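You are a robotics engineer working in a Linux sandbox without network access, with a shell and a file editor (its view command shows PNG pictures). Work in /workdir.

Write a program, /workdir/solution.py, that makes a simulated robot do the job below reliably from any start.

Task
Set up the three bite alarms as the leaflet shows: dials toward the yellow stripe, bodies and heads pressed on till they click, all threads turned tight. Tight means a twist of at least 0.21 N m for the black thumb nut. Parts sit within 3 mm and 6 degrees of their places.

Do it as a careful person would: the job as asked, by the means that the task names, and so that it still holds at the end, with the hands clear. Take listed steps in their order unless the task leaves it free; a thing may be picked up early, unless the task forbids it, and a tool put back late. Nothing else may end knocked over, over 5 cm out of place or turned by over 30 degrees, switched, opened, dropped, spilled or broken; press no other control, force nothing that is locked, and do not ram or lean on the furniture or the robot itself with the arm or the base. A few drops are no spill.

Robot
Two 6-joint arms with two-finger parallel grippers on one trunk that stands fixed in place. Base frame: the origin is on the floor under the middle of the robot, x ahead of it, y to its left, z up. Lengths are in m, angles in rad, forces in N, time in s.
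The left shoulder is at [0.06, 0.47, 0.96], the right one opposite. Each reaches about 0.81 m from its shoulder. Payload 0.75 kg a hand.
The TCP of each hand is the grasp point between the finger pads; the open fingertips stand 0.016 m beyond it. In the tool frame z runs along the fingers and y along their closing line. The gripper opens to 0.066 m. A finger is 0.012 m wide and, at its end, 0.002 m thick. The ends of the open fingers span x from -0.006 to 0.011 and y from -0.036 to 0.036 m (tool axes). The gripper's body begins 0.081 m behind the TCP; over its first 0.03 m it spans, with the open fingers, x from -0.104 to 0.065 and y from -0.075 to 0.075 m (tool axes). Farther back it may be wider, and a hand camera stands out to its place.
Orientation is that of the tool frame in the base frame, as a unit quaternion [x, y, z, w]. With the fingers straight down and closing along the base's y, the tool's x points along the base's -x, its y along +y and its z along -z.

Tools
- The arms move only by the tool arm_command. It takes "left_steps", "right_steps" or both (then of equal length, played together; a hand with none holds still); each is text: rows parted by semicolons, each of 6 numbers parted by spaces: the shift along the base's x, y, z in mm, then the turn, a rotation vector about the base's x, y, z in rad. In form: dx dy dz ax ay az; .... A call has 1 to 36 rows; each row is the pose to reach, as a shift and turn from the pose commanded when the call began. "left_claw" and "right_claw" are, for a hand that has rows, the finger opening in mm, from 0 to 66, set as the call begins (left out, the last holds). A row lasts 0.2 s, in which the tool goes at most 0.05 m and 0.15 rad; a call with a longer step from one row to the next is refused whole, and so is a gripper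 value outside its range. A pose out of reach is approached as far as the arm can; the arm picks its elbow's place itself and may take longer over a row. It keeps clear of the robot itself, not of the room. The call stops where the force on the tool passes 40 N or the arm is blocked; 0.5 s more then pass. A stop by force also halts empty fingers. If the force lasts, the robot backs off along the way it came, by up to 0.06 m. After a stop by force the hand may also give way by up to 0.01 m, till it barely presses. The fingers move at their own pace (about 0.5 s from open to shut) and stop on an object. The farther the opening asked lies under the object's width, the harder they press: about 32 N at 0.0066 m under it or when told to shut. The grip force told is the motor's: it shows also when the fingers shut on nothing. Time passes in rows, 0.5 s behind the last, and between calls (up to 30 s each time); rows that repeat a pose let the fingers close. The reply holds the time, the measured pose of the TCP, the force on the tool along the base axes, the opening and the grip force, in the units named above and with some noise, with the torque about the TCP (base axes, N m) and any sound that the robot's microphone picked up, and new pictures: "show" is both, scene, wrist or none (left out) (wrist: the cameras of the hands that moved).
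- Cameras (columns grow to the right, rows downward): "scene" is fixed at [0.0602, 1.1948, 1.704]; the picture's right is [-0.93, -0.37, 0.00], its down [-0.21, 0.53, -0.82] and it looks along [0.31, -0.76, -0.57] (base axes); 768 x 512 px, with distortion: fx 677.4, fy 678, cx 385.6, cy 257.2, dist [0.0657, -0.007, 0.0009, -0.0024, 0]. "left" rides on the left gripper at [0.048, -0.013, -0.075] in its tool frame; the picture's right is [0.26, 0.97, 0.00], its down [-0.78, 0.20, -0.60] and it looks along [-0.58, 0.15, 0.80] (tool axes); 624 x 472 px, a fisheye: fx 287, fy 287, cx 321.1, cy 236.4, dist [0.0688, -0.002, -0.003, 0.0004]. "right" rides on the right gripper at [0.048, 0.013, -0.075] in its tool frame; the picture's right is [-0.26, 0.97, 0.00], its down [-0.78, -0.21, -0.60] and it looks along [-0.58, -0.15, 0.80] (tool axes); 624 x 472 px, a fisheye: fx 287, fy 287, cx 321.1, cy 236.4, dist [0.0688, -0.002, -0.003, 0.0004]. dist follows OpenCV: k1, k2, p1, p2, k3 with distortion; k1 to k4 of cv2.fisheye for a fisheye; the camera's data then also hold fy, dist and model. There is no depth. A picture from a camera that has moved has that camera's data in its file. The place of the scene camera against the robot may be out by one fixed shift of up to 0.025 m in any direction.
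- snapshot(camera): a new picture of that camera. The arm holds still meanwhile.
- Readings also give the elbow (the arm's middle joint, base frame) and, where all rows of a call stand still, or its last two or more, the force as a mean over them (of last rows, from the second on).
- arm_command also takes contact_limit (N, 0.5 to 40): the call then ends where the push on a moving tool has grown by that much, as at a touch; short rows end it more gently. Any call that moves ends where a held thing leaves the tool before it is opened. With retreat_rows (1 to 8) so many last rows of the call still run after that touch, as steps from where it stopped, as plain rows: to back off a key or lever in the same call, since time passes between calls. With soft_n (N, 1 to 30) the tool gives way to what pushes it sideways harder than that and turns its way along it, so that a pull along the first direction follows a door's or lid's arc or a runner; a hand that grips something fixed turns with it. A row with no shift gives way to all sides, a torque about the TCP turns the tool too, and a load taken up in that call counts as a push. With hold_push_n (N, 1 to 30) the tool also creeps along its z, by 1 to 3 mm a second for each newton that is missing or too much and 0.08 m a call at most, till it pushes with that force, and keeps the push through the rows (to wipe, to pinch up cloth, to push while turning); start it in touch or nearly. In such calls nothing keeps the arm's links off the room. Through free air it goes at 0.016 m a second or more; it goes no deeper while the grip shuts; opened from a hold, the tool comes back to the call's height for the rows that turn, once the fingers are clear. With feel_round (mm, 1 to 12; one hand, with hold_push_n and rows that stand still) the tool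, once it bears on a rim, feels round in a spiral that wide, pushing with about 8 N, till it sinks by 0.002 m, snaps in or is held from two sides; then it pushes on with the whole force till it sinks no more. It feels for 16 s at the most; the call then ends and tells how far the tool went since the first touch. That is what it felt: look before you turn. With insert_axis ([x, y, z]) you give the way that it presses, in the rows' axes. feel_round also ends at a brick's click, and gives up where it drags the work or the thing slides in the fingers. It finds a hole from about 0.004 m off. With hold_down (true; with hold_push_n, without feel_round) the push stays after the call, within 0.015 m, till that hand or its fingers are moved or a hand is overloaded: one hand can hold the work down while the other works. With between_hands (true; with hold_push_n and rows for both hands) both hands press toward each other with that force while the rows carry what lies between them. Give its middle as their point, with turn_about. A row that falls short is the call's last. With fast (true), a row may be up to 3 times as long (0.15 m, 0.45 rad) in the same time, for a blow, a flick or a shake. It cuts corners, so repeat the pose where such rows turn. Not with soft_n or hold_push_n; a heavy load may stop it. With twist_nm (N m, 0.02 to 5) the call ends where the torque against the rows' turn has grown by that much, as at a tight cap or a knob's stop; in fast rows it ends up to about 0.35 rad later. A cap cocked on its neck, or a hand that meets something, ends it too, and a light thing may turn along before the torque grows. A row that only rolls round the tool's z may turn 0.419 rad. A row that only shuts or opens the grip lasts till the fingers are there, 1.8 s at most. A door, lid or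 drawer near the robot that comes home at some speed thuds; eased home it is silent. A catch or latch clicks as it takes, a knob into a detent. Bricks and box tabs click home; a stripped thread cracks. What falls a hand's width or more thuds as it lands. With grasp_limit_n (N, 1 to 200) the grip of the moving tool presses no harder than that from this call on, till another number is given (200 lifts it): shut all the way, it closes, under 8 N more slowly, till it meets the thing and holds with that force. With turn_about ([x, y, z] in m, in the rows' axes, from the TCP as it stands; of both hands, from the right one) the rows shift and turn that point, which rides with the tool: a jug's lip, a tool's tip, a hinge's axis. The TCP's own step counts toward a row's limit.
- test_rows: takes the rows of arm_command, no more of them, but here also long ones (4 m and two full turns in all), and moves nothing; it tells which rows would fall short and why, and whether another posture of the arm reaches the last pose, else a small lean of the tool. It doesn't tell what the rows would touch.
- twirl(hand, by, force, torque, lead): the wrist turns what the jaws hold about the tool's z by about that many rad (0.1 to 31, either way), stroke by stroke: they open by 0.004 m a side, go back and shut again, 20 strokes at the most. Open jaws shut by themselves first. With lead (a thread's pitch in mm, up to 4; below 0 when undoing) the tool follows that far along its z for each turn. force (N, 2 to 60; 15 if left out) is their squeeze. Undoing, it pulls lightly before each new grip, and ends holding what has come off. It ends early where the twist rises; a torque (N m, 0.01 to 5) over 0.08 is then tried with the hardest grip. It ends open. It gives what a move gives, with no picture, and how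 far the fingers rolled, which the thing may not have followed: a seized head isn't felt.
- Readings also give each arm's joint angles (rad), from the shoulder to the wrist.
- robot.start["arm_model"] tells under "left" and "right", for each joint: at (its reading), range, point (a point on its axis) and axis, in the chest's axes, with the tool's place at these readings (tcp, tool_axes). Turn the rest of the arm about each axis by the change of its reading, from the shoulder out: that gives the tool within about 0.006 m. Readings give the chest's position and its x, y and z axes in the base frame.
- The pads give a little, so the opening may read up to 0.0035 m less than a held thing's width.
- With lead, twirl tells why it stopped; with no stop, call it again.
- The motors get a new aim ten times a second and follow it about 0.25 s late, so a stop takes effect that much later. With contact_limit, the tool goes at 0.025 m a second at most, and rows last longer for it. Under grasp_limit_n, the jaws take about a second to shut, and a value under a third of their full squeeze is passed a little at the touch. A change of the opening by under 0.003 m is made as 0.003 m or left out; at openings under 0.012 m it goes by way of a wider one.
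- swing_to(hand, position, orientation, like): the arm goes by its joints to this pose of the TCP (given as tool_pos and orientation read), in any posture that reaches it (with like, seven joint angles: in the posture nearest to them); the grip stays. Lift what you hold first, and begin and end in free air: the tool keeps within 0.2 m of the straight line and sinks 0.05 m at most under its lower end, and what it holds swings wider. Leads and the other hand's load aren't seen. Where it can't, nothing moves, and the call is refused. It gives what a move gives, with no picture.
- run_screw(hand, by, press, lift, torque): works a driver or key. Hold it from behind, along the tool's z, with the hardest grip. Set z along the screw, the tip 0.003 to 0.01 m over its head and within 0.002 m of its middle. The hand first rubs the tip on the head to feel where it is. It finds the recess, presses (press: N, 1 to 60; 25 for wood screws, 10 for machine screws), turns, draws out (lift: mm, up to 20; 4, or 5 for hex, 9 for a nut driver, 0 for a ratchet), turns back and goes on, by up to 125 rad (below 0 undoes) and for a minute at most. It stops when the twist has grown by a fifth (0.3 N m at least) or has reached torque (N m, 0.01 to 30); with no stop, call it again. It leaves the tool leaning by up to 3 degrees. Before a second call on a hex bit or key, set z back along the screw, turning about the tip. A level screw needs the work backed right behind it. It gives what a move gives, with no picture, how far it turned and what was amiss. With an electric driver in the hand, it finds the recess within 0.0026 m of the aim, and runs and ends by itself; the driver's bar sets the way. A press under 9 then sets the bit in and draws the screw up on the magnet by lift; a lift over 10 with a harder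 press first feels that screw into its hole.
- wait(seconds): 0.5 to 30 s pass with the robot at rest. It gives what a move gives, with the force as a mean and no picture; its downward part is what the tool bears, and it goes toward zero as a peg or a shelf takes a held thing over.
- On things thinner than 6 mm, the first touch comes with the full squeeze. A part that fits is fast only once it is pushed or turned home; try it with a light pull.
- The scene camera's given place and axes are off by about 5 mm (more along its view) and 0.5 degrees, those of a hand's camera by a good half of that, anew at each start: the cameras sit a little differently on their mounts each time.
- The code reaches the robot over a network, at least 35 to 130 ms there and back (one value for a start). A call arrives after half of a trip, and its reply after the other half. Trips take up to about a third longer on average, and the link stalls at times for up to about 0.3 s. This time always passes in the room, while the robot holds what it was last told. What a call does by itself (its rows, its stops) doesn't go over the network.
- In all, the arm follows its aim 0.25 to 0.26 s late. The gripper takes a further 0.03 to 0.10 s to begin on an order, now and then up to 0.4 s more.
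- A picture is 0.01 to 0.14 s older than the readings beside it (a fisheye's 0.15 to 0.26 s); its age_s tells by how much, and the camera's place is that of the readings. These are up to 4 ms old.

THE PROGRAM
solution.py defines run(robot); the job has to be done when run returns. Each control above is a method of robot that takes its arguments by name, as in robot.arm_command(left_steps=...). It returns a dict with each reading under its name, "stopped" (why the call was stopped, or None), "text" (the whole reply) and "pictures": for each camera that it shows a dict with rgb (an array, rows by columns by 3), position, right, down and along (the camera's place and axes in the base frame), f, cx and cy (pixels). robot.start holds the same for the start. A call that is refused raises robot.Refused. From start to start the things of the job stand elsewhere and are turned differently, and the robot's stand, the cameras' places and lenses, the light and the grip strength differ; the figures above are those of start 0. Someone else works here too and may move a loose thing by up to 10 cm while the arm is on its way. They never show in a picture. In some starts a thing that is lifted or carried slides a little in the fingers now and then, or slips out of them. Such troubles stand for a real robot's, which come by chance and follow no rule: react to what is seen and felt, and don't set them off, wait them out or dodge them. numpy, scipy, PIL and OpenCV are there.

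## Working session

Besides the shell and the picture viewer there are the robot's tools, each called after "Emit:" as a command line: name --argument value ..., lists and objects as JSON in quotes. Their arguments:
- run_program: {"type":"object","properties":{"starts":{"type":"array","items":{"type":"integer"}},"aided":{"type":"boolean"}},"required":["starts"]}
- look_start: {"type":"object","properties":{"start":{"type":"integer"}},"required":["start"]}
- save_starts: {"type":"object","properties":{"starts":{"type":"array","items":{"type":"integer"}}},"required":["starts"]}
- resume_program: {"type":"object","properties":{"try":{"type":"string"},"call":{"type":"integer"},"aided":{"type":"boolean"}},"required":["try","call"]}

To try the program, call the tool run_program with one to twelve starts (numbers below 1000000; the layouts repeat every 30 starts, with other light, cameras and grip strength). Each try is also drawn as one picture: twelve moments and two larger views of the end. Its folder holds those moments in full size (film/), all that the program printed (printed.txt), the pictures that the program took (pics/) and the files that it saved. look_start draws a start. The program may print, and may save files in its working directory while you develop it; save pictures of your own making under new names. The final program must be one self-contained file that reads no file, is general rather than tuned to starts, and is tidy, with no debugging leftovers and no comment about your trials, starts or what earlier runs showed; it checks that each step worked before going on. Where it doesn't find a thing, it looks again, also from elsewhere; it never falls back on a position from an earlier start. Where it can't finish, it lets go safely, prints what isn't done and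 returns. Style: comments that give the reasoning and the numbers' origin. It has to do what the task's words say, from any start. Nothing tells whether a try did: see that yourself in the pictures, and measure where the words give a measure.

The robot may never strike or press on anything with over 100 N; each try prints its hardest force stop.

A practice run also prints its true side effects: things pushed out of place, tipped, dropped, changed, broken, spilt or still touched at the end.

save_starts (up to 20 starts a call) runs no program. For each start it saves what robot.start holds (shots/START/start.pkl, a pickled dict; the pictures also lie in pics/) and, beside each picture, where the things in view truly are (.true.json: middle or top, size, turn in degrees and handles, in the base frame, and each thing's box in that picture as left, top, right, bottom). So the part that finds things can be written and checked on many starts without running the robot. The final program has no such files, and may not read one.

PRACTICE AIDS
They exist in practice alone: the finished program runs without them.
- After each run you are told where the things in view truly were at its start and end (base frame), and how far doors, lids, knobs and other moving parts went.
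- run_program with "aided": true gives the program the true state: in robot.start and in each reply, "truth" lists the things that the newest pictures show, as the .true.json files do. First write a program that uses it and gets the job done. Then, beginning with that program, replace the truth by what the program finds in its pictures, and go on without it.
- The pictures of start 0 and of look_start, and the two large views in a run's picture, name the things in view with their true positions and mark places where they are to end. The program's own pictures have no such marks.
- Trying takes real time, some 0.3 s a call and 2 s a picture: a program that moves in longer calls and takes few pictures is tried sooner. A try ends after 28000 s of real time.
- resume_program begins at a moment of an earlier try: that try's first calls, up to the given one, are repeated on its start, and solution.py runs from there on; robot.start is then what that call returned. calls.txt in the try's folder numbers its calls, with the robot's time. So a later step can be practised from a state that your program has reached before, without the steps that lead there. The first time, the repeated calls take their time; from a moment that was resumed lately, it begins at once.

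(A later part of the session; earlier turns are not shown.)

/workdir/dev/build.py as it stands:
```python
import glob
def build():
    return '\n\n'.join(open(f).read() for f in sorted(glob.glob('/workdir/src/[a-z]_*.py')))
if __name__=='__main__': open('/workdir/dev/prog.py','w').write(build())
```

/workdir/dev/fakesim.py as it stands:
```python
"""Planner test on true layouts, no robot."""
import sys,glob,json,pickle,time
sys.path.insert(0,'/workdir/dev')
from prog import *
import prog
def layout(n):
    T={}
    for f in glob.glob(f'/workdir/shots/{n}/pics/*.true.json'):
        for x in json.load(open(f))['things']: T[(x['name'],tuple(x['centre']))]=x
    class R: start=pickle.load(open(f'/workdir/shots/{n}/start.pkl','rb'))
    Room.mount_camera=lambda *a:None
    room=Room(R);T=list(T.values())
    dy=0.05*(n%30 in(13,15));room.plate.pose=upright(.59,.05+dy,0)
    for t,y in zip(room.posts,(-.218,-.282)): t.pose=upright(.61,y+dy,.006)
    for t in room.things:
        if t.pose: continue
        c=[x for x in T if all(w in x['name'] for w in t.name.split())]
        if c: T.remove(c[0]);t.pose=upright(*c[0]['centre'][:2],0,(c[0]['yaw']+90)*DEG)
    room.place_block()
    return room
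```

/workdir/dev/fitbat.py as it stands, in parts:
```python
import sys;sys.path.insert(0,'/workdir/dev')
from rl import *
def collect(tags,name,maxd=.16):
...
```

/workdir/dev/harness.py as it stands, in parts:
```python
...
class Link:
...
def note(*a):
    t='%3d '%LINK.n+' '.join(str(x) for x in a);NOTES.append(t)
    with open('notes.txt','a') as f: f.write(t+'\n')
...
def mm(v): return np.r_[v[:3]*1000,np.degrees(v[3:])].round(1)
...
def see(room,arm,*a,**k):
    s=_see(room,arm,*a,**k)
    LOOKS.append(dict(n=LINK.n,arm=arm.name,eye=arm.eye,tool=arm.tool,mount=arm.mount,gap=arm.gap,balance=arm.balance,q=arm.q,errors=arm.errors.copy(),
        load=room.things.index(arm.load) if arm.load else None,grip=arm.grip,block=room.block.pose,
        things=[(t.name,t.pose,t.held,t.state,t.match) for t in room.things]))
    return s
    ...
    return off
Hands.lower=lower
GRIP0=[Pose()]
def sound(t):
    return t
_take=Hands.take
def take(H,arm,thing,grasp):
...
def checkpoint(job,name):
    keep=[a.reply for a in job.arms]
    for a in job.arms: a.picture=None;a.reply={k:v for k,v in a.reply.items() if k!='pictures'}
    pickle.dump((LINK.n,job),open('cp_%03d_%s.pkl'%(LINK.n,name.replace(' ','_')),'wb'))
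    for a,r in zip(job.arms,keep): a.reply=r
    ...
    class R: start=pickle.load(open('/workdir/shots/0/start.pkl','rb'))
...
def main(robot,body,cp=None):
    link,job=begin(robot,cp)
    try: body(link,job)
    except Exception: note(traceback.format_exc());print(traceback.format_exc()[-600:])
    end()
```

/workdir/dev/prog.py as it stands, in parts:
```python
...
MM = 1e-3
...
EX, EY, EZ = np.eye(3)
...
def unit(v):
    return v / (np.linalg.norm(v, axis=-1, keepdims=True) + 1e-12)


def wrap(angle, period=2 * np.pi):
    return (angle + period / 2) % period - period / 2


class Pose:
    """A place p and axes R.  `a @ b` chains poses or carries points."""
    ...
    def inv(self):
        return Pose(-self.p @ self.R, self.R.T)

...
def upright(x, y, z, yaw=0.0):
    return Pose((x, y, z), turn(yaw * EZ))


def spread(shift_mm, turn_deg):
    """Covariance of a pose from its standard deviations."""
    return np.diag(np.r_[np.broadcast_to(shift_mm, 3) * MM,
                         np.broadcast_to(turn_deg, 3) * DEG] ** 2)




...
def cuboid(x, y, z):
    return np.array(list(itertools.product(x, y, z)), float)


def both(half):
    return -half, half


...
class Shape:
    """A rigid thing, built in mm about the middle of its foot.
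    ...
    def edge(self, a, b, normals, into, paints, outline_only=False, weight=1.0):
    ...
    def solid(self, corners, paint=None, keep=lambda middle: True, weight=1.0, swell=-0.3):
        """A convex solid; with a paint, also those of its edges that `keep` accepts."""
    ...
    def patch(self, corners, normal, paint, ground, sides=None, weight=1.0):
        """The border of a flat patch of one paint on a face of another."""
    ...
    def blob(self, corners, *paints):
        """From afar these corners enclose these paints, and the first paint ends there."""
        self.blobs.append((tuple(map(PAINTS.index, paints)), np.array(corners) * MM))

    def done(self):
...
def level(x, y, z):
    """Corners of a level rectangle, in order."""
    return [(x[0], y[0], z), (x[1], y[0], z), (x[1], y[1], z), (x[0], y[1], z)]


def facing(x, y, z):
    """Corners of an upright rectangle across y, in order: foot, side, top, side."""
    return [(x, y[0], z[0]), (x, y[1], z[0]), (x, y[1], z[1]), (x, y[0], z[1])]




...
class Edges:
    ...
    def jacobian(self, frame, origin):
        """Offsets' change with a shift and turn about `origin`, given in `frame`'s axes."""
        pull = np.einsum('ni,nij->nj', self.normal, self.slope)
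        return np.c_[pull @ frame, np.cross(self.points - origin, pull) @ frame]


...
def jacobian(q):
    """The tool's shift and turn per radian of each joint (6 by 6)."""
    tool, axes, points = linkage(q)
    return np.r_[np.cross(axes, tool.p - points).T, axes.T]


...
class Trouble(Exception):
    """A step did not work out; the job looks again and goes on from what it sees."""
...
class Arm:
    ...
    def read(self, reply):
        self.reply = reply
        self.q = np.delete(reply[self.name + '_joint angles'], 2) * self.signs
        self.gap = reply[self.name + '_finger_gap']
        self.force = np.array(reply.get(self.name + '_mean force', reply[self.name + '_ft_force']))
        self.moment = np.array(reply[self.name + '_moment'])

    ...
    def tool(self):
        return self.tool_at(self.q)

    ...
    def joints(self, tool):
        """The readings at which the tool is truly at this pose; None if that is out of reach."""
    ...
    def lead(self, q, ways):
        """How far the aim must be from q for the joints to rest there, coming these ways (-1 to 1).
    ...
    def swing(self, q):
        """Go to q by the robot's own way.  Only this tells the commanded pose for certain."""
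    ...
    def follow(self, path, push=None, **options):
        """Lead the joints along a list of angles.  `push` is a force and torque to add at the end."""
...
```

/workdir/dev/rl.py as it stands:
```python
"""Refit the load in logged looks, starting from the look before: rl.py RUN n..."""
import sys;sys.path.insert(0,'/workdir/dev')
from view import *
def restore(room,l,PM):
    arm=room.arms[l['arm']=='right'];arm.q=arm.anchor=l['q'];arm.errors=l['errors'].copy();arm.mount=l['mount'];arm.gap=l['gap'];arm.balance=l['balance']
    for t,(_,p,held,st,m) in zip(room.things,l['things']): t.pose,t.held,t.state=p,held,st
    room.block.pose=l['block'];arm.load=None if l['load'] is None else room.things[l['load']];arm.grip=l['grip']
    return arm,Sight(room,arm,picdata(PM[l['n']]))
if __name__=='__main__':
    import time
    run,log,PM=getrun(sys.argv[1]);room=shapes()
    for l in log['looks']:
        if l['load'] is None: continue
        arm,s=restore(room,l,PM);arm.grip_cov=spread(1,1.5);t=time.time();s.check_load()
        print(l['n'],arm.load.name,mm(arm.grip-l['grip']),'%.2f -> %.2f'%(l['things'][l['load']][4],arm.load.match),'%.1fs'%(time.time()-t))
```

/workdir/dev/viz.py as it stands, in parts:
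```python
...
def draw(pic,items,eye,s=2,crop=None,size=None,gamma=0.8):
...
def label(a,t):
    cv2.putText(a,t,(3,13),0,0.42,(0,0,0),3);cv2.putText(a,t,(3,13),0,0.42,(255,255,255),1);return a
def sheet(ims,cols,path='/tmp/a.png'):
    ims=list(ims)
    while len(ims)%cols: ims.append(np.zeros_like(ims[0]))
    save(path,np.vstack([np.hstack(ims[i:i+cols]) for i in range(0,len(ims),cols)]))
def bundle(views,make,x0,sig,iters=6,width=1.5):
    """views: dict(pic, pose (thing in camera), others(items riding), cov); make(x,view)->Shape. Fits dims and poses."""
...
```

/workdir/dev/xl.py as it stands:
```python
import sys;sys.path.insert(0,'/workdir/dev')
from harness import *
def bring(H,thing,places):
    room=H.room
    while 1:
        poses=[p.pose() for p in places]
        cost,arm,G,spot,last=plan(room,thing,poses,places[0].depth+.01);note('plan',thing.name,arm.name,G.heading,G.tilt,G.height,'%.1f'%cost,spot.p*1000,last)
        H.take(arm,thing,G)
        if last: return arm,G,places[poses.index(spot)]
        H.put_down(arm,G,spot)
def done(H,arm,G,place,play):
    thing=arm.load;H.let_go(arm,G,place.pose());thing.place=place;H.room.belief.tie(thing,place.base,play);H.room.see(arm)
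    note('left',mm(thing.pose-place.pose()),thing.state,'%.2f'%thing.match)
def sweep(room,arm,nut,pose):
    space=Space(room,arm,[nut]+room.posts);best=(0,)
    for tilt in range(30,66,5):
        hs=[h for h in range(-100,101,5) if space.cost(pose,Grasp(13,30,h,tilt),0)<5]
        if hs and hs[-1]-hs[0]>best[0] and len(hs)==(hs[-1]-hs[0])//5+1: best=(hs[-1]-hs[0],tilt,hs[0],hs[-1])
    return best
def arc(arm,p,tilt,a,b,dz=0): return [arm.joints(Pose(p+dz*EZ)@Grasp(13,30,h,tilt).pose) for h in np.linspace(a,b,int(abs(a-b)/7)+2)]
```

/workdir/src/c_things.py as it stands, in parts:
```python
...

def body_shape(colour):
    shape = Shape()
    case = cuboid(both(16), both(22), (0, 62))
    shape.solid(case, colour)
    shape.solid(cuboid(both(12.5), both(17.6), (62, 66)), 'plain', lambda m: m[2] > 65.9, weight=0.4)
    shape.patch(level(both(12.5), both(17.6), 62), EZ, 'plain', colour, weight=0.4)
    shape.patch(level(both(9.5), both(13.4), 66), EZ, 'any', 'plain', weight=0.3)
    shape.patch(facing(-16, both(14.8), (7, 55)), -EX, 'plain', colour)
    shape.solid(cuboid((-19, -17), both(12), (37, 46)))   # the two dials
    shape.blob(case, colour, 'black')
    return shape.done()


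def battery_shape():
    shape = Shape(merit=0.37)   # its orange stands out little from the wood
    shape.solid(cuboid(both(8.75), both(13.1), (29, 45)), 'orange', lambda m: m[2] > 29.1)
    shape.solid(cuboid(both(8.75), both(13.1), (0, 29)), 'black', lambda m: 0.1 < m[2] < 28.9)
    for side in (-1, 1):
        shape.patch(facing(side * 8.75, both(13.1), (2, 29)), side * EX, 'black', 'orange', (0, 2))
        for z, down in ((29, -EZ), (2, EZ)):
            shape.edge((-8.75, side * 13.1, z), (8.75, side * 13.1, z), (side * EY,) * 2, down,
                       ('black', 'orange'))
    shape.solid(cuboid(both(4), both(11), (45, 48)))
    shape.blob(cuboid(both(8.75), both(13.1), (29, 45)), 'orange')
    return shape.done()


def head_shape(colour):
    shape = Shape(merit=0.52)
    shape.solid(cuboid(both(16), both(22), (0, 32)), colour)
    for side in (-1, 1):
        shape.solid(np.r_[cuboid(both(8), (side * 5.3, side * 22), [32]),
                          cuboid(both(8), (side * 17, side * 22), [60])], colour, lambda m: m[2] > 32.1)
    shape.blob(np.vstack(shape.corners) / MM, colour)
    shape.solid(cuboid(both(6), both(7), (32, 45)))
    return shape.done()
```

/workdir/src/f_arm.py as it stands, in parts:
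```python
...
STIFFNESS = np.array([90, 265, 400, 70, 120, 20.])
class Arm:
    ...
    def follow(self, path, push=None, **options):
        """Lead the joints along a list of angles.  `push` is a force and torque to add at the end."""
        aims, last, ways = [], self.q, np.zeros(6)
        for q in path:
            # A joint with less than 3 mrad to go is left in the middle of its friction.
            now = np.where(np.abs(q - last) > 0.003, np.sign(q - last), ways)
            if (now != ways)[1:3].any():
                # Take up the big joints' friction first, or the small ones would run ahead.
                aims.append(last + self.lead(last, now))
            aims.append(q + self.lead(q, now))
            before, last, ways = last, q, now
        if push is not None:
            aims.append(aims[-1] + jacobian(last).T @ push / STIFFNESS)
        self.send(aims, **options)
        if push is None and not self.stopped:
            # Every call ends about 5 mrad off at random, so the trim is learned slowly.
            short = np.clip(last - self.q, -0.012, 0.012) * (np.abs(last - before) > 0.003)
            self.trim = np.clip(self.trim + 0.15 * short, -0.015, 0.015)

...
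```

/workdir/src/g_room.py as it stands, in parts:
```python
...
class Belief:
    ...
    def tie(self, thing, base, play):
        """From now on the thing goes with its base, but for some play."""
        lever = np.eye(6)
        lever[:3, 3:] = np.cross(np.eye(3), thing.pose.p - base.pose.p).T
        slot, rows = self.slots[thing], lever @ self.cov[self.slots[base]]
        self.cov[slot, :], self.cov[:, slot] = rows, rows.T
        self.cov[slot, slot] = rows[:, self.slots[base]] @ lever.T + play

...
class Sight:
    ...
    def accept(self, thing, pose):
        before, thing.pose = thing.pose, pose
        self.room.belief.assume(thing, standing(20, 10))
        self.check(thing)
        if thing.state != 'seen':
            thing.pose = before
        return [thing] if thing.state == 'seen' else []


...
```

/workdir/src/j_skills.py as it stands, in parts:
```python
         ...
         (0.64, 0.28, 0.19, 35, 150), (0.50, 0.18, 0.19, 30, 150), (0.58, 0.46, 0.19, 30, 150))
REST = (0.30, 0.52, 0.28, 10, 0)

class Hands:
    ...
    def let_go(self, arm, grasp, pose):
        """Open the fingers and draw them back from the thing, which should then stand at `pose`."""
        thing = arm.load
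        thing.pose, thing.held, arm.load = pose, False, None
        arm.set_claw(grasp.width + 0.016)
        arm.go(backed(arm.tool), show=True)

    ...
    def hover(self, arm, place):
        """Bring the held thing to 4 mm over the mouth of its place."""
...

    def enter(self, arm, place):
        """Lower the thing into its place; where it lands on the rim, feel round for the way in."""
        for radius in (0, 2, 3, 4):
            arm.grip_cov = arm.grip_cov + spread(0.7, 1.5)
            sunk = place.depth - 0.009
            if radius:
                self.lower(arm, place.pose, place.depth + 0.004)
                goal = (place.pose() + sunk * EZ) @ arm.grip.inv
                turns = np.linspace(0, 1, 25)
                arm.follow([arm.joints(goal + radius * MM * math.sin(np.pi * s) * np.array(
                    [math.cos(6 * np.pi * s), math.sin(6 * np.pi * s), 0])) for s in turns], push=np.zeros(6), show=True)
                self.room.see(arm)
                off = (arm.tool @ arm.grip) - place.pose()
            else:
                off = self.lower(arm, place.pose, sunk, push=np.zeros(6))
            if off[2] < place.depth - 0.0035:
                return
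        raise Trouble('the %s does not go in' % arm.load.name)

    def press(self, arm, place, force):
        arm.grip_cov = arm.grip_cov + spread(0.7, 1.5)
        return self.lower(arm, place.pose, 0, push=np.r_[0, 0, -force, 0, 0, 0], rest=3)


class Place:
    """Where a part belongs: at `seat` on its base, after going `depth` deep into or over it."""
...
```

View /tmp/a.png

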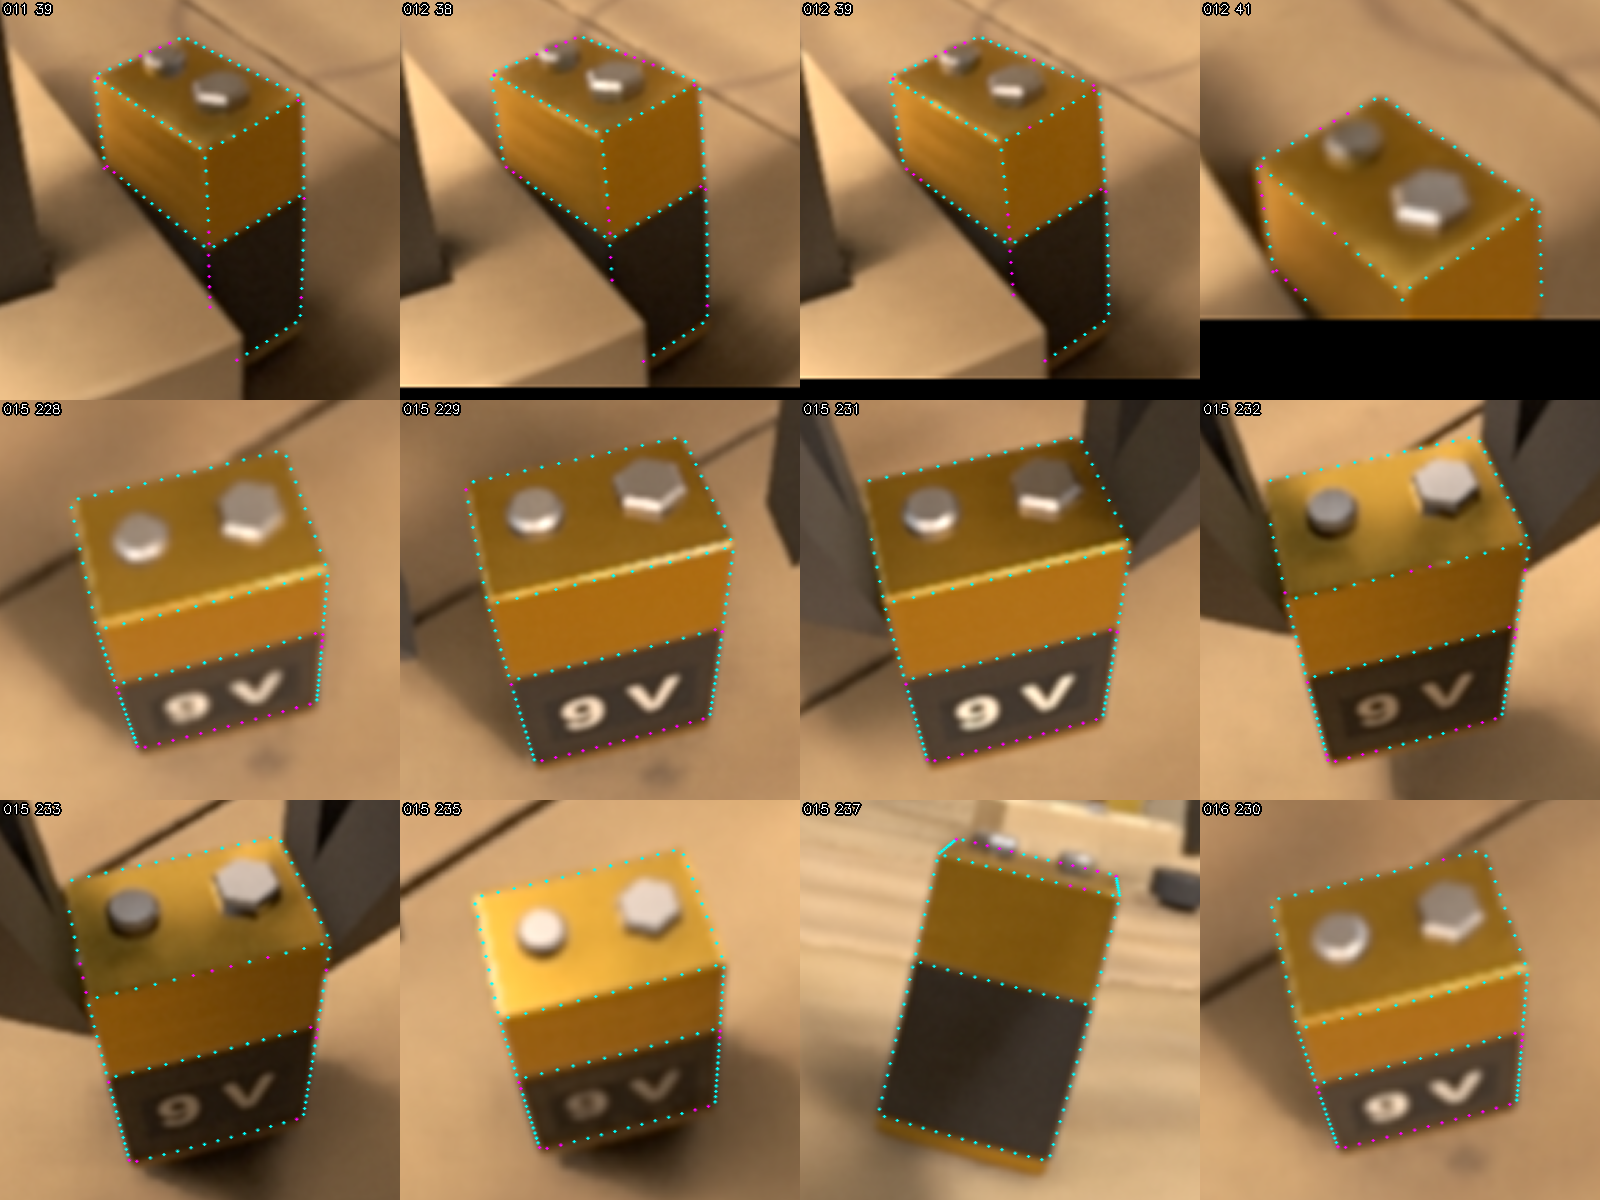

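```bash
cd /workdir; python - <<'E'
import json,glob
T={}
for f in glob.glob('shots/[0-3]/pics/*.true.json'):
    for x in json.load(open(f))['things']: T.setdefault(x['name'],x)
for x in T.values(): print({k:v for k,v in x.items() if k!='box'})
E
cat > dev/fitbody.py <<'E'
import sys;sys.path.insert(0,'/workdir/dev')
from fitbat import *
V=collect(['011','012','013','015','016'],'body',.15)
def body(x,v):
    c=v['key'];hx,hy,h,cx,cy,top,ix,iy,fy,f0,f1,pr=x
    S=Shape(2.)
    S.solid(cuboid(both(hx),both(hy),(0,h)),c)
    S.solid(cuboid(both(cx),both(cy),(h,top)),'plain',lambda m:m[2]>top-.1,weight=.5)
    S.patch(level(both(cx),both(cy),h),EZ,'plain',c,weight=.5)
    S.patch(level(both(ix),both(iy),top),EZ,'any','plain',weight=.3)
    S.patch(facing(-hx-pr,both(fy),(f0,f1)),-EX,'plain',c)
    S.solid(cuboid((-19, -17), both(12), (37, 46)))
    return S.done()
x,s=bundle(V,body,[16,22,62,12.5,17.6,66,9.5,13.4,14.8,7,55,0],[1,.01,1,1,1,1,1,1,1,2,2,1],iters=6);print(x,s)
for v in V:
    P=v['eye']@v['pose'];print(v['name'],v['key'],v['held'],'%.2f'%v['item'].match,mm(P-upright(*P.p[:2],0,P.yaw))[2:5],mm(P-v['eye']@v['p0']))
sheet([label(draw(v['pic'],v['items'],Pose(),crop=0,size=400),v['name']) for v in V[::max(1,len(V)//8)][:8]],4)
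E
python dev/fitbody.py
```

```text
{'name': 'square post', 'centre': [0.61, -0.218, 0.81], 'size': [0.016, 0.016, 0.128], 'yaw': -90.0, 'tilt': 0, 'foot_top_z': [0.746, 0.874]}
{'name': 'buzz bar', 'centre': [0.439, 0.049, 0.754], 'size': [0.35, 0.026, 0.028], 'yaw': -114.0, 'tilt': 0, 'foot_top_z': [0.74, 0.768]}
{'name': 'alarm battery', 'centre': [0.427, -0.232, 0.764], 'size': [0.026, 0.018, 0.048], 'yaw': -93.0, 'tilt': 0, 'foot_top_z': [0.74, 0.788]}
{'name': 'black thumb nut', 'centre': [0.564, -0.126, 0.748], 'size': [0.03, 0.03, 0.017], 'yaw': -110.0, 'tilt': 0, 'foot_top_z': [0.74, 0.757]}
{'name': 'red alarm body', 'centre': [0.464, 0.394, 0.773], 'size': [0.044, 0.032, 0.066], 'yaw': -72.0, 'tilt': 0, 'foot_top_z': [0.74, 0.806]}
{'name': 'red alarm head', 'centre': [0.538, 0.444, 0.77], 'size': [0.044, 0.032, 0.06], 'yaw': -106.0, 'tilt': 0, 'foot_top_z': [0.74, 0.8]}
{'name': 'green alarm body', 'centre': [0.442, 0.469, 0.773], 'size': [0.044, 0.032, 0.066], 'yaw': -75.0, 'tilt': 0, 'foot_top_z': [0.74, 0.806]}
{'name': 'green alarm head', 'centre': [0.63, 0.32, 0.77], 'size': [0.044, 0.032, 0.06], 'yaw': -67.0, 'tilt': 0, 'foot_top_z': [0.74, 0.8]}
{'name': 'blue alarm body', 'centre': [0.596, 0.219, 0.773], 'size': [0.044, 0.032, 0.066], 'yaw': -83.0, 'tilt': 0, 'foot_top_z': [0.74, 0.806]}
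{'name': 'blue alarm head', 'centre': [0.54, 0.302, 0.77], 'size': [0.044, 0.032, 0.06], 'yaw': -104.0, 'tilt': 0, 'foot_top_z': [0.74, 0.8]}
{'name': 'leaflet', 'centre': [0.803, 0.414, 0.873], 'size': [0.42, 0.193, 0.265], 'yaw': -94.0, 'tilt': 0, 'foot_top_z': [0.74, 1.005]}
[16.36 22.   62.82 12.74 17.79 66.74  9.83 14.3  15.16  7.99 54.62  0.85] [0.11 0.01 0.06 0.11 0.05 0.06 0.14 0.08 0.02 0.05 0.07 0.06]
015 204 green False 0.89 [-0.25 -0.04 -0.05] [ 0.91 -0.3  -0.21 -0.06  0.22  0.4 ]
015 205 green False 0.89 [-0.39 -0.11 -0.2 ] [ 1.46  0.67 -0.32 -0.16  0.03  1.1 ]
015 206 green False 0.90 [-0.64 -0.14 -0.19] [ 1.65  0.56 -0.53 -0.19 -0.    1.32]
015 209 green True 0.89 [33.45  4.63 -3.99] [ 1.27 -0.51 -0.49 -0.47 -0.94 -0.55]
015 211 green True 0.87 [194.74  -3.2   -6.22] [ 1.36  0.05 -0.46 -0.04 -0.89 -0.3 ]
015 212 green True 0.86 [169.85  -2.38  -5.22] [ 1.37  0.05 -0.46 -0.05 -0.97 -0.31]
015 213 green True 0.86 [161.32  -2.02  -4.24] [ 1.34  0.05 -0.5  -0.09 -0.91 -0.3 ]
015 214 green True 0.86 [151.69  -0.83  -3.07] [ 1.35  0.07 -0.5  -0.05 -0.98 -0.33]
015 215 green True 0.86 [139.06  -1.25  -3.22] [ 1.32  0.   -0.52 -0.13 -0.81 -0.27]
015 216 green True 0.86 [156.56  -1.65  -3.05] [ 1.33  0.02 -0.51 -0.1  -0.86 -0.2 ]
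015 217 green True 0.81 [137.06  -0.86  -2.67] [ 1.27  0.14 -0.47  0.02 -0.86 -0.15]
015 218 green True 0.86 [153.7   -1.32  -2.32] [ 1.31 -0.02 -0.54 -0.16 -0.81 -0.32]
015 219 green True 0.82 [126.79   0.11  -0.41] [ 0.82  0.16 -0.52  0.08 -0.23 -0.39]
015 220 green True 0.82 [123.79  -0.08  -0.93] [ 1.34  0.06 -0.52 -0.02 -0.99 -0.4 ]
015 221 green True 0.82 [123.57  -0.09  -1.27] [ 1.36  0.05 -0.52 -0.08 -0.99 -0.36]
015 222 green True 0.82 [123.49  -0.33  -0.97] [ 1.37  0.03 -0.53 -0.06 -1.02 -0.49]
015 223 green True 0.81 [123.61  -0.52  -1.04] [ 1.34 -0.05 -0.54 -0.11 -0.92 -0.62]
015 224 green True 0.81 [122.94  -0.46  -1.08] [ 1.37  0.02 -0.54 -0.02 -0.99 -0.49]
015 226 green False 0.81 [122.62   0.31  -0.74] [ 1.87  0.08 -0.58  0.05 -1.19 -0.19]
016 243 green False 0.79 [121.63   0.15   1.83] [-1.19 -0.23 -1.21 -0.12  1.06  0.04]
016 244 green False 0.79 [121.36  -0.1    2.31] [-0.72 -0.13 -1.3  -0.32  1.11 -0.04]
016 245 green False 0.86 [121.54  -0.1    3.21] [ 0.59  0.02 -1.1  -0.21  1.89  0.15]
016 246 green False 0.84 [121.88  -0.15   1.72] [-0.67 -0.45 -0.79 -0.3   0.42 -0.2 ]
016 247 green False 0.85 [121.57  -0.09   2.89] [ 0.55  0.01 -1.06 -0.18  1.55 -0.09]
016 248 green False 0.84 [121.66  -0.09   1.82] [-0.83 -0.49 -0.98 -0.2   0.52 -0.23]
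016 249 green False 0.83 [121.58  -0.12   2.27] [ 0.05 -0.08 -1.07 -0.21  0.81 -0.12]
016 250 green False 0.83 [121.85  -0.18   2.01] [-0.19 -0.33 -0.83 -0.26  0.45 -0.19]
016 251 green False 0.85 [121.35  -0.1    1.98] [ 0.21  0.04 -1.3  -0.19  0.43 -0.47]
```

View /tmp/a.png

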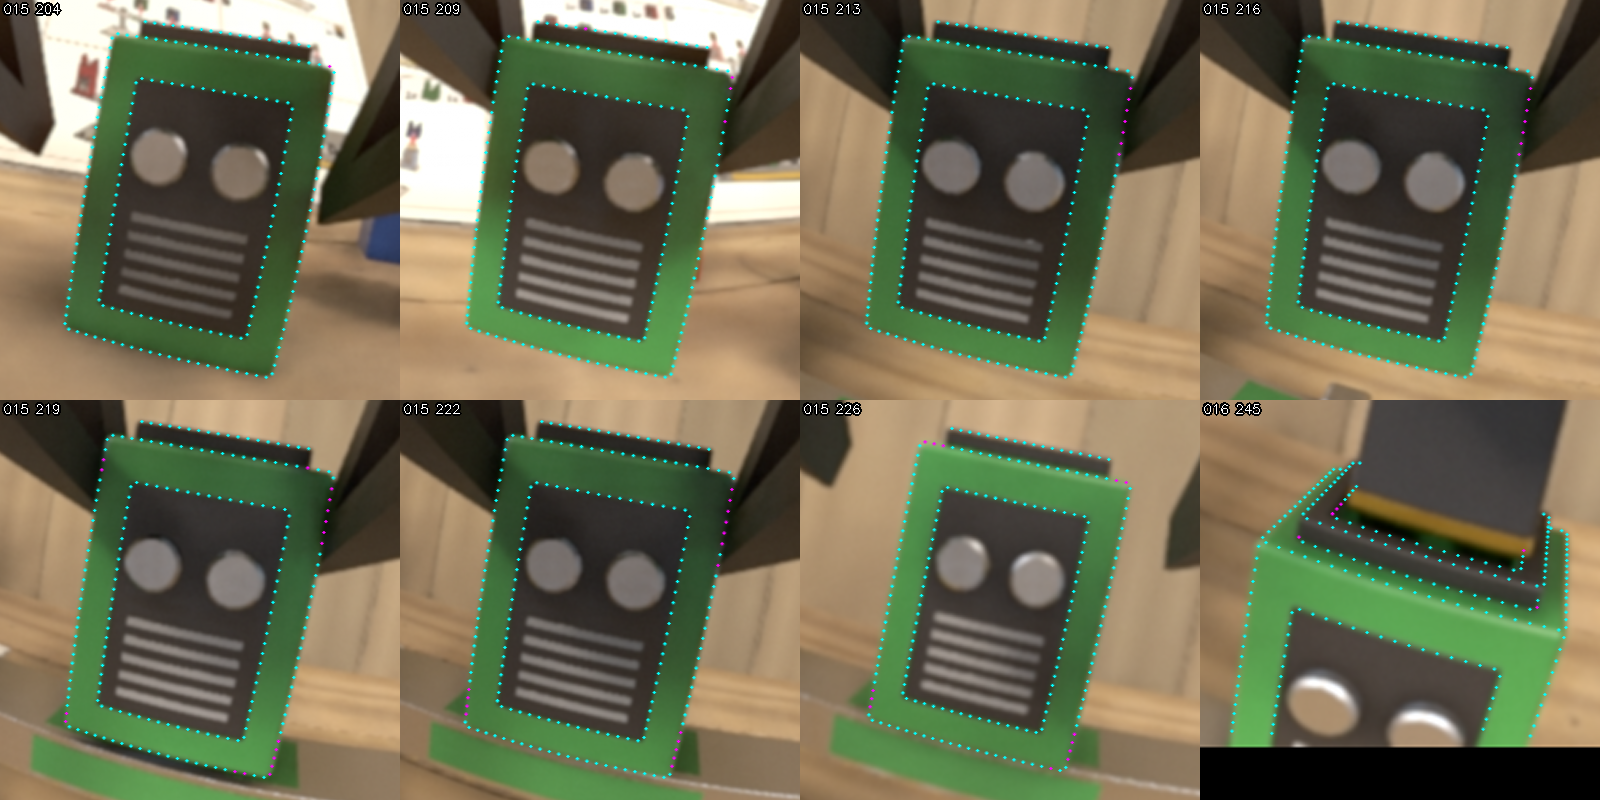

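```bash
cd /workdir; for r in runs/007* runs/012* runs/013* runs/015* runs/016*; do python - $r <<'E'
import sys,os,glob,time
r=sys.argv[1];fs=glob.glob(r+'/**',recursive=True);ts=sorted((os.path.getmtime(f),f) for f in fs if os.path.isfile(f))
p=[t for t,f in ts if '/pics/' in f and f.endswith('png')]
print(r,time.strftime('%H:%M:%S',time.gmtime(ts[0][0])),'%.0fs'%(ts[-1][0]-ts[0][0]),len(p),'pics','%.0fs'%(p[-1]-p[0]),open(r+'/calls.txt').read().strip().split('\n')[-1][:60])
E
done; du -sh runs; df -h /workdir | tail -1; nproc; free -g | head -2
```

```text
runs/007_start13 00:00:00 1798678853s 10 pics 0s 9 19.0 s arm_command
runs/007_start14 00:00:00 1798678843s 10 pics 0s 9 18.7 s arm_command
runs/007_start20 00:00:00 1798678821s 10 pics 0s 9 18.2 s arm_command
runs/007_start3 00:00:00 1798678826s 10 pics 0s 9 18.3 s arm_command
runs/007_start5 00:00:00 1798678826s 10 pics 0s 9 18.3 s arm_command
runs/007_start8 00:00:00 1798678827s 10 pics 0s 9 18.6 s arm_command
runs/012_start0 00:00:00 1798681055s 38 pics 0s 66 191.0 s arm_command
runs/013_start0 00:00:00 1798681652s 24 pics 0s 143 476.8 s arm_command
runs/015_start0 00:00:00 1798682422s 42 pics 0s 244 748.3 s arm_command
runs/016_start0 00:00:00 1798683024s 19 pics 0s 251 782.1 s arm_command
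488M	runs
/dev/vda        252G  2.0G   80G   3% /
2
               total        used        free      shared  buff/cache   available
Mem:               3           0           3           0           0           3
```

```bash
cd /workdir; python - <<'E'
import re
s=open('src/c_things.py').read()
a=s.index('def battery_shape');b=s.index('def head_shape')
s=s[:a]+'''def battery_shape():
    shape = Shape(merit=0.37)   # its orange stands out little from the wood
    top = cuboid(both(8.55), both(13.1), (28.3, 44.5))
    shape.solid(top, 'orange', lambda m: m[2] > 28.4)
    shape.solid(cuboid(both(8.65), both(13.1), (0, 28.3)), 'black', lambda m: 0.1 < m[2] < 28.2)
    for side in (-1, 1):
        shape.patch(facing(side * 8.65, both(13.1), (2.8, 28.3)), side * EX, 'black', 'orange', (0, 2))
        for z, down in ((28.3, -EZ), (2.8, EZ)):
            shape.edge((-8.65, side * 13.1, z), (8.65, side * 13.1, z), (side * EY,) * 2, down,
                       ('black', 'orange'))
    shape.solid(cuboid(both(4), both(11), (44.5, 48)))
    shape.blob(top, 'orange')
    return shape.done()


'''+s[b:]
a=s.index('def body_shape');b=s.index('def battery_shape')
s=s[:a]+'''def body_shape(colour):
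    shape = Shape()
    case = cuboid(both(16.1), both(21.8), (0, 62.2))
    shape.solid(case, colour)
    shape.solid(cuboid(both(12.6), both(17.6), (62.2, 66.1)), 'plain', lambda m: m[2] > 66, weight=0.4)
    shape.patch(level(both(12.6), both(17.6), 62.2), EZ, 'plain', colour, weight=0.4)
    shape.patch(level(both(9.7), both(14.1), 66.1), EZ, 'any', 'plain', weight=0.3)
    shape.patch(facing(-16.9, both(15), (7.9, 54.1)), -EX, 'plain', colour)
    shape.solid(cuboid((-19.5, -17.5), both(12), (37, 46)))   # the two dials
    shape.blob(case, colour, 'black')
    return shape.done()


'''+s[b:]
open('src/c_things.py','w').write(s)
s=open('src/g_room.py').read()
s=s.replace('''        before, thing.pose = thing.pose, pose
''','''        if thing.period == np.pi and pose.lean < 0.1:
            pose = upright(*pose.p, wrap(pose.yaw, np.pi))   # so that it is mounted facing as it stands
        before, thing.pose = thing.pose, pose
''')
open('src/g_room.py','w').write(s)
s=open('src/j_skills.py').read()
a=s.index('    def enter(');b=s.index('    def press(')
s=s[:a]+'''    def enter(self, arm, place):
        """Peck the thing into its place: down lightly, to and fro on the rim, look, and up again."""
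        ahead = unit(arm.tool.R[:, 2] * (1, 1, 0))
        across = np.cross(EZ, ahead)
        outward = unit((arm.tool.p - arm.shoulder) * (1, 1, 0))
        for attempt, (far, aside) in enumerate(PECKS):
            rim = (place.pose() + (place.depth * EZ + (far * ahead + aside * across) * MM)) @ arm.grip.inv
            steps = [(0, 3), (0, -2)]
            if attempt:
                # Only toward the shoulder and back is the arm stiff enough to slide the thing on the rim.
                steps = [(0, 5)] + steps + [(-2, -3), (2, -4), (0, -5)]
            path = [arm.joints(rim + (out * outward + up * EZ) * MM) for out, up in steps]
            arm.grip_cov = arm.grip_cov + spread(0.5, 1)
            arm.follow(path, push=np.r_[0, 0, -4, 0, 0, 0], show=True)
            self.room.see(arm)
            off = (arm.tool @ arm.grip) - place.pose()
            self.trace(arm, 'peck', off)
            if off[2] < place.depth - 0.0035:
                return
        raise Trouble('the %s does not go in' % arm.load.name)

    def trace(self, *a):
        pass

'''+s[b:]
s=s.replace('''REST = (0.30''','''# Offsets (mm, along the view and across it) of one try after another; distance is seen least well.
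PECKS = ((0, 0), (0, 0), (-1.5, 0), (1.5, 0), (0, 1), (0, -1), (-3, 0), (3, 0), (-1.5, -1), (1.5, 1),
         (-1.5, 1), (1.5, -1), (0, 2), (0, -2))
REST = (0.30''')
open('src/j_skills.py','w').write(s)
s=open('dev/harness.py').read()
s=s.replace('''Hands.lower=lower
''','''Hands.lower=lower
def trace(H,arm,what,off):
    note('  '+what,mm(off),'F',arm.force,'m%.2f'%arm.load.match,'grip',mm(arm.grip-GRIP0[0]),arm.heard)
Hands.trace=trace
''')
open('dev/harness.py','w').write(s)
E
cat > dev/x6.py <<'E'
import sys;sys.path.insert(0,'/workdir/dev')
from xl import *
def body(link,H):
    room=H.room;B=room.bodies['green']
    for a in room.arms: a.trim*=0;a.swing(a.q+a.lead(a.q,0))
    for t in room.batteries+list(room.heads.values()): t.pose=upright(*t.pose.p,wrap(t.pose.yaw,np.pi))
    T=min(room.batteries,key=lambda t:t.pose.p[0])
    arm,G,place=bring(H,T,[Place(B,upright(0,0,.038),28)])
    H.hover(arm,place);checkpoint(H,'hover');H.enter(arm,place);H.press(arm,place,0)
    H.let_go(arm,G,B.pose@upright(0,0,.03));room.belief.tie(T,B,spread((.5,.5,6),1));room.see(arm);note('battery',mm(B.pose.inv@T.pose-Pose()),T.state,T.match,arm.heard);T.place=place;checkpoint(H,'battery')
    T=room.heads['green']
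    arm,G,place=bring(H,T,[Place(B,upright(0,0,.062),10)])
    H.hover(arm,place);checkpoint(H,'hover');H.enter(arm,place)
    for f in (5,10,15,20,25,30):
        H.press(arm,place,f)
        if arm.heard: break
    done(H,arm,G,place,spread(1,1));checkpoint(H,'head')
def run(robot): main(robot,body,'/workdir/runs/015_start0/cp_226_body.pkl')
E
python dev/build.py; cp dev/x6.py solution.py; python dev/dry.py 0 cp; cut -c1-150 /tmp/dry/notes.txt
```

```text
dry: 4s cpu, 100s robot
228 plan battery right 90 10 38 6.7 [ 430. -100.    0.] False
233   took battery gap 16.5 [-0.1  0.  -0.  -0.  -0.  -0. ] m0.80
235   lower -4 push -0 [ 0.4 -0.3 -3.9 -0.1 -0.1 -0.1] F [0.4 0.2 0.6] m0.80 grip [-0.1  0.  -0.  -0.  -0.  -0. ] ['plate80', 'bar80', 'green80', 'pos
237 plan battery left 0 60 38 3.4 [592.3  51.8 161.2] True
242   took battery gap 25.2 [-0.2  0.  -0.   0.  -0.   0. ] m0.80
244   lower 33  [ 0.  -0.  33.1 -0.  -0.   0. ] F [ 0.2 -0.2 -0.3] m0.80 grip [-0.2  0.  -0.   0.  -0.   0. ] ['plate80', 'bar80', 'green80', 'post80'
245   peck [-1.   0.8 17.5  0.5  0.6  0. ] F [ 0.2 -0.2 -0.3] m0.80 grip [-0.2  0.  -0.   0.  -0.   0. ] 
246   lower 0 push 0 [ 0.  -0.   0.1 -0.  -0.   0. ] F [ 0.2 -0.2 -0.3] m0.80 grip [-0.2  0.  -0.   0.  -0.   0. ] ['plate80', 'bar80', 'green80', 'po
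248 battery [-0.  0. 30.  0.  0.  0.] seen 0.8 
248 plan green head left 0 55 46 4.6 [592.5  51.7 185.2] True
252   took green head gap 43.0 [ 0.  0. -0.  0.  0.  0.] m0.80
254   lower 15  [ 0.  -0.  16.3 -0.1 -0.1  0. ] F [ 0.2 -0.2 -0.3] m0.80 grip [ 0.  0. -0.  0.  0.  0.] ['plate80', 'bar80', 'green80', 'post80', 'pos
255   peck [-0.7  0.3  8.9 -0.1  0.1  0. ] F [ 0.2 -0.2 -0.3] m0.80 grip [ 0.  0. -0.  0.  0.  0.] 
256   peck [-0.8  0.4  3.4  0.1  0.2  0. ] F [ 0.2 -0.2 -0.3] m0.80 grip [ 0.  0. -0.  0.  0.  0.] 
257   lower 0 push 5 [-1.   0.3 -0.7 -0.   0.2  0. ] F [ 0.2 -0.2 -0.3] m0.80 grip [ 0.  0. -0.  0.  0.  0.] ['plate80', 'bar80', 'green80', 'post80',
258   lower 0 push 10 [-1.7 -1.1 -0.9 -0.5  0.5  0.1] F [ 0.2 -0.2 -0.3] m0.80 grip [ 0.  0. -0.  0.  0.  0.] ['plate80', 'bar80', 'green80', 'post80'
259   lower 0 push 15 [ -4.2  -0.1 -13.    0.    1.7   0.3] F [ 0.2 -0.2 -0.3] m0.80 grip [ 0.  0. -0.  0.  0.  0.] ['plate80', 'bar80', 'green80', 'p
260   lower 0 push 20 [-4.5 -2.2 -4.9 -1.   1.5  0.2] F [ 0.2 -0.2 -0.3] m0.80 grip [ 0.  0. -0.  0.  0.  0.] ['plate80', 'bar80', 'green80', 'post80'
261   lower 0 push 25 [ -9.3   2.  -35.9   1.    3.8   0.6] F [ 0.2 -0.2 -0.3] m0.80 grip [ 0.  0. -0.  0.  0.  0.] ['plate80', 'bar80', 'green80', 'p
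262   lower 0 push 30 [ -9.6   0.4 -26.7   0.    3.6   0.7] F [ 0.2 -0.2 -0.3] m0.80 grip [ 0.  0. -0.  0.  0.  0.] ['plate80', 'bar80', 'green80', 'p
264 left [0. 0. 0. 0. 0. 0.] seen 0.80
```

```bash
cd /workdir; python - <<'E'
s=open('src/f_arm.py').read()
s=s.replace('''            aims.append(aims[-1] + jacobian(last).T @ push / STIFFNESS)
''','''            # The joints that bear the push have their friction against it.
            torque = jacobian(last).T @ push
            ways = np.where(np.abs(torque) > 0.3, np.sign(torque), ways)
            aims.append(last + self.lead(last, ways) + torque / STIFFNESS)
''')
open('src/f_arm.py','w').write(s)
s=open('src/j_skills.py').read()
s=s.replace("push=np.r_[0, 0, -4, 0, 0, 0]","push=np.r_[0, 0, -3, 0, 0, 0]")
open('src/j_skills.py','w').write(s)
E
sed -i 's/(5,10,15,20,25,30)/(4,8,12,16,20,24)/' dev/x6.py; python dev/build.py; cp dev/x6.py solution.py; python dev/dry.py 0 cp
```

```text
dry: 4s cpu, 100s robot
```

Emit:
resume_program --try "015_start0" --call 226

```text
start 0: the program ran to its end; ended at 807 s after 43 calls; force stops 0; side effects: none; picture: runs/017_start0/film.png
truly, at the start (base frame, m): square post middle [0.61, -0.218, 0.81], turned -90.0 degrees; square post middle [0.61, -0.282, 0.81], turned -90.0 degrees; buzz bar middle [0.456, 0.081, 0.754], turned -90.0 degrees; alarm battery middle [0.384, -0.256, 0.764], turned -110.0 degrees; alarm battery middle [0.646, -0.279, 0.764], turned -81.0 degrees; alarm battery middle [0.617, -0.39, 0.764], turned -111.0 degrees; black thumb nut middle [0.34, -0.107, 0.748], turned -102.0 degrees; black thumb nut middle [0.529, -0.26, 0.748], turned -106.0 degrees; red alarm body middle [0.459, 0.381, 0.773], turned -72.0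 degrees; red alarm head middle [0.577, 0.453, 0.77], turned -70.0 degrees; green alarm body middle [0.469, 0.481, 0.773], turned -116.0 degrees; green alarm head middle [0.541, 0.275, 0.77], turned -89.0 degrees; blue alarm body middle [0.372, 0.25, 0.773], turned -97.0 degrees; blue alarm head middle [0.531, 0.347, 0.77], turned -122.0 degrees
truly, at the end (base frame, m): square post middle [0.59, 0.12, 0.812], turned -2.0 degrees; square post middle [0.59, -0.02, 0.812], turned -180.0 degrees; buzz bar middle [0.591, 0.051, 0.862], turned -90.0 degrees; alarm battery middle [0.591, 0.05, 0.926], turned -90.0 degrees; black thumb nut middle [0.59, 0.12, 0.87], turned -152.0 degrees; black thumb nut middle [0.529, -0.26, 0.748], turned -106.0 degrees; red alarm body middle [0.459, 0.381, 0.773], turned -72.0 degrees; red alarm head middle [0.577, 0.453, 0.77], turned -70.0 degrees; green alarm body middle [0.591, 0.051, 0.895], turned -90.0 degrees; green alarm head middle [0.597, 0.055, 0.957], turned -89.0 degrees; blue alarm body middle [0.372, 0.25, 0.773], turned -97.0 degrees; blue alarm head middle [0.531, 0.347, 0.77], turned -122.0 degrees
```

```bash
cd /workdir; cut -c1-190 runs/017*/notes.txt
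```

```text
228 plan battery right 90 10 38 6.7 [ 430. -100.    0.] False
233   took battery gap 16.5 [ 1.1  1.  -2.2 -1.7  1.   0. ] m0.64
235   lower -4 push -0 [ 1.2  0.1  1.3  0.3 -0.5 -0.3] F [-0.4 -0.9 11.1] m0.64 grip [ 1.   0.9 -2.1 -1.4  0.9  0.1] ['plate82', 'bar65', 'post88'] 
237 plan battery left 0 60 38 3.4 [592.2  51.9 161.4] True
242   took battery gap 25.5 [-0.1  0.1 -1.6 -0.2 -0.6  0.1] m0.85
244   lower 33  [-0.1 -2.2 32.8  0.1  0.1 -0.3] F [ 1.5 -2.4  3.2] m0.86 grip [-0.   0.  -1.6 -0.  -0.5  0.1] ['bar63', 'green75', 'nut76'] 
245   lower 33  [ 0.1 -1.2 34.4 -0.  -0.2 -0.1] F [ 11.7 -15.1  -1.4] m0.86 grip [-0.   0.  -1.7  0.  -0.4  0.1] ['bar63', 'green78', 'nut74'] 
246   peck [ 0.7 -0.7 30.  -0.2 -0.6 -0.1] F [ 0.7 -1.   9.3] m0.85 grip [-0.   0.  -1.6  0.1 -0.4  0.1] 
247   peck [ 1.9 -0.5 29.8 -0.3 -0.7 -0.3] F [ 3.5 -4.9  9.5] m0.86 grip [ 0.   0.  -1.7  0.1 -0.3  0.1] 
248   peck [-2.6 -0.1 15.5  0.1  0.7 -0.1] F [ 1.5 -2.7  2.8] m0.79 grip [-0.   0.  -1.7  0.1 -0.4  0.1] 
249   lower 0 push 0 [-0.9 -0.8  3.7 -0.1 -0.2 -0.7] F [ 0.9 -2.4  4.7] m0.83 grip [-0.   0.  -1.7  0.3 -0.5  0.3] ['bar65', 'green81', 'post90', 'nut83'] 
251 battery [-0.2 -0.2 41.2  0.2 -0.8  0.5] seen 0.7594525661964405 
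251 plan green head left 0 55 46 4.6 [591.5  51.1 185. ] True
257   took green head gap 43.0 [-1.8 -0.2 -0.8  0.2  2.4 -0.5] m0.75
259   lower 15  [ 2.4  1.3 19.   0.2 -3.3  0.5] F [ 6.8 -8.6  2.1] m0.79 grip [-2.5 -0.1  0.  -0.  -0.3 -0.4] ['bar73', 'green76', 'batte74', 'nut75'] 
260   lower 15  [ 0.4  1.2 16.8  0.1  0.2  0.2] F [-12.   14.   -2.8] m0.77 grip [-2.4 -0.1 -0.2  0.   0.2 -0.4] ['bar77', 'green76', 'batte73', 'nut71'] 
261   peck [-0.1  0.9  5.1 -0.2  1.5  0.2] F [-1.   1.3  4.5] m0.72 grip [-2.1 -0.2 -0.6  0.1  1.8 -0.4] 
262   lower 0 push 4 [ 2.2  1.7  5.4 -0.  -3.  -0.3] F [-3.8  5.5  8.8] m0.77 grip [-2.5 -0.2 -0.1  0.4 -0.5 -0.2] ['bar70', 'green84', 'nut71'] 
263   lower 0 push 8 [ 1.4  1.1  5.1 -0.4  1.6  0.8] F [-6.6  8.  10. ] m0.71 grip [-2.1 -0.1 -0.6 -0.   1.9 -0.5] ['bar72', 'green82', 'nut67'] 
264   lower 0 push 12 [ 2.4  1.1  5.  -0.1  0.5  0. ] F [ 2.  -0.6 16.4] m0.77 grip [-1.8 -0.1 -1.2  0.1  2.8 -0.4] ['bar69', 'green83', 'nut67'] 
265   lower 0 push 16 [ 2.4  1.2  5.1 -0.3  0.4 -0.1] F [ 6.8 -5.9 22. ] m0.76 grip [-1.4 -0.2 -2.1  0.4  3.9 -0.3] ['bar64', 'green85', 'nut72'] 
266   lower 0 push 20 [ 1.6  1.   5.4 -0.3  0.3  0.1] F [ 6.4 -7.  25.4] m0.75 grip [-1.2 -0.1 -2.6  0.3  4.6 -0.2] ['bar63', 'green83', 'nut73'] 
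267   lower 0 push 24 [ 2.4  1.3  5.1 -0.3  0.2  0.1] F [ 3.6 -1.5 26. ] m0.75 grip [-0.9 -0.1 -3.4  0.4  5.7 -0.1] ['bar66', 'green81', 'nut73'] 
269 left [ 1.7  0.7 -0.5 -2.6 -0.7 -1.8] seen 0.40
```

```bash
cd /workdir; python dev/view.py 017 254:c 257:c 260:c 263:c 267:rc 269:rc
```

```text
(no output)
```

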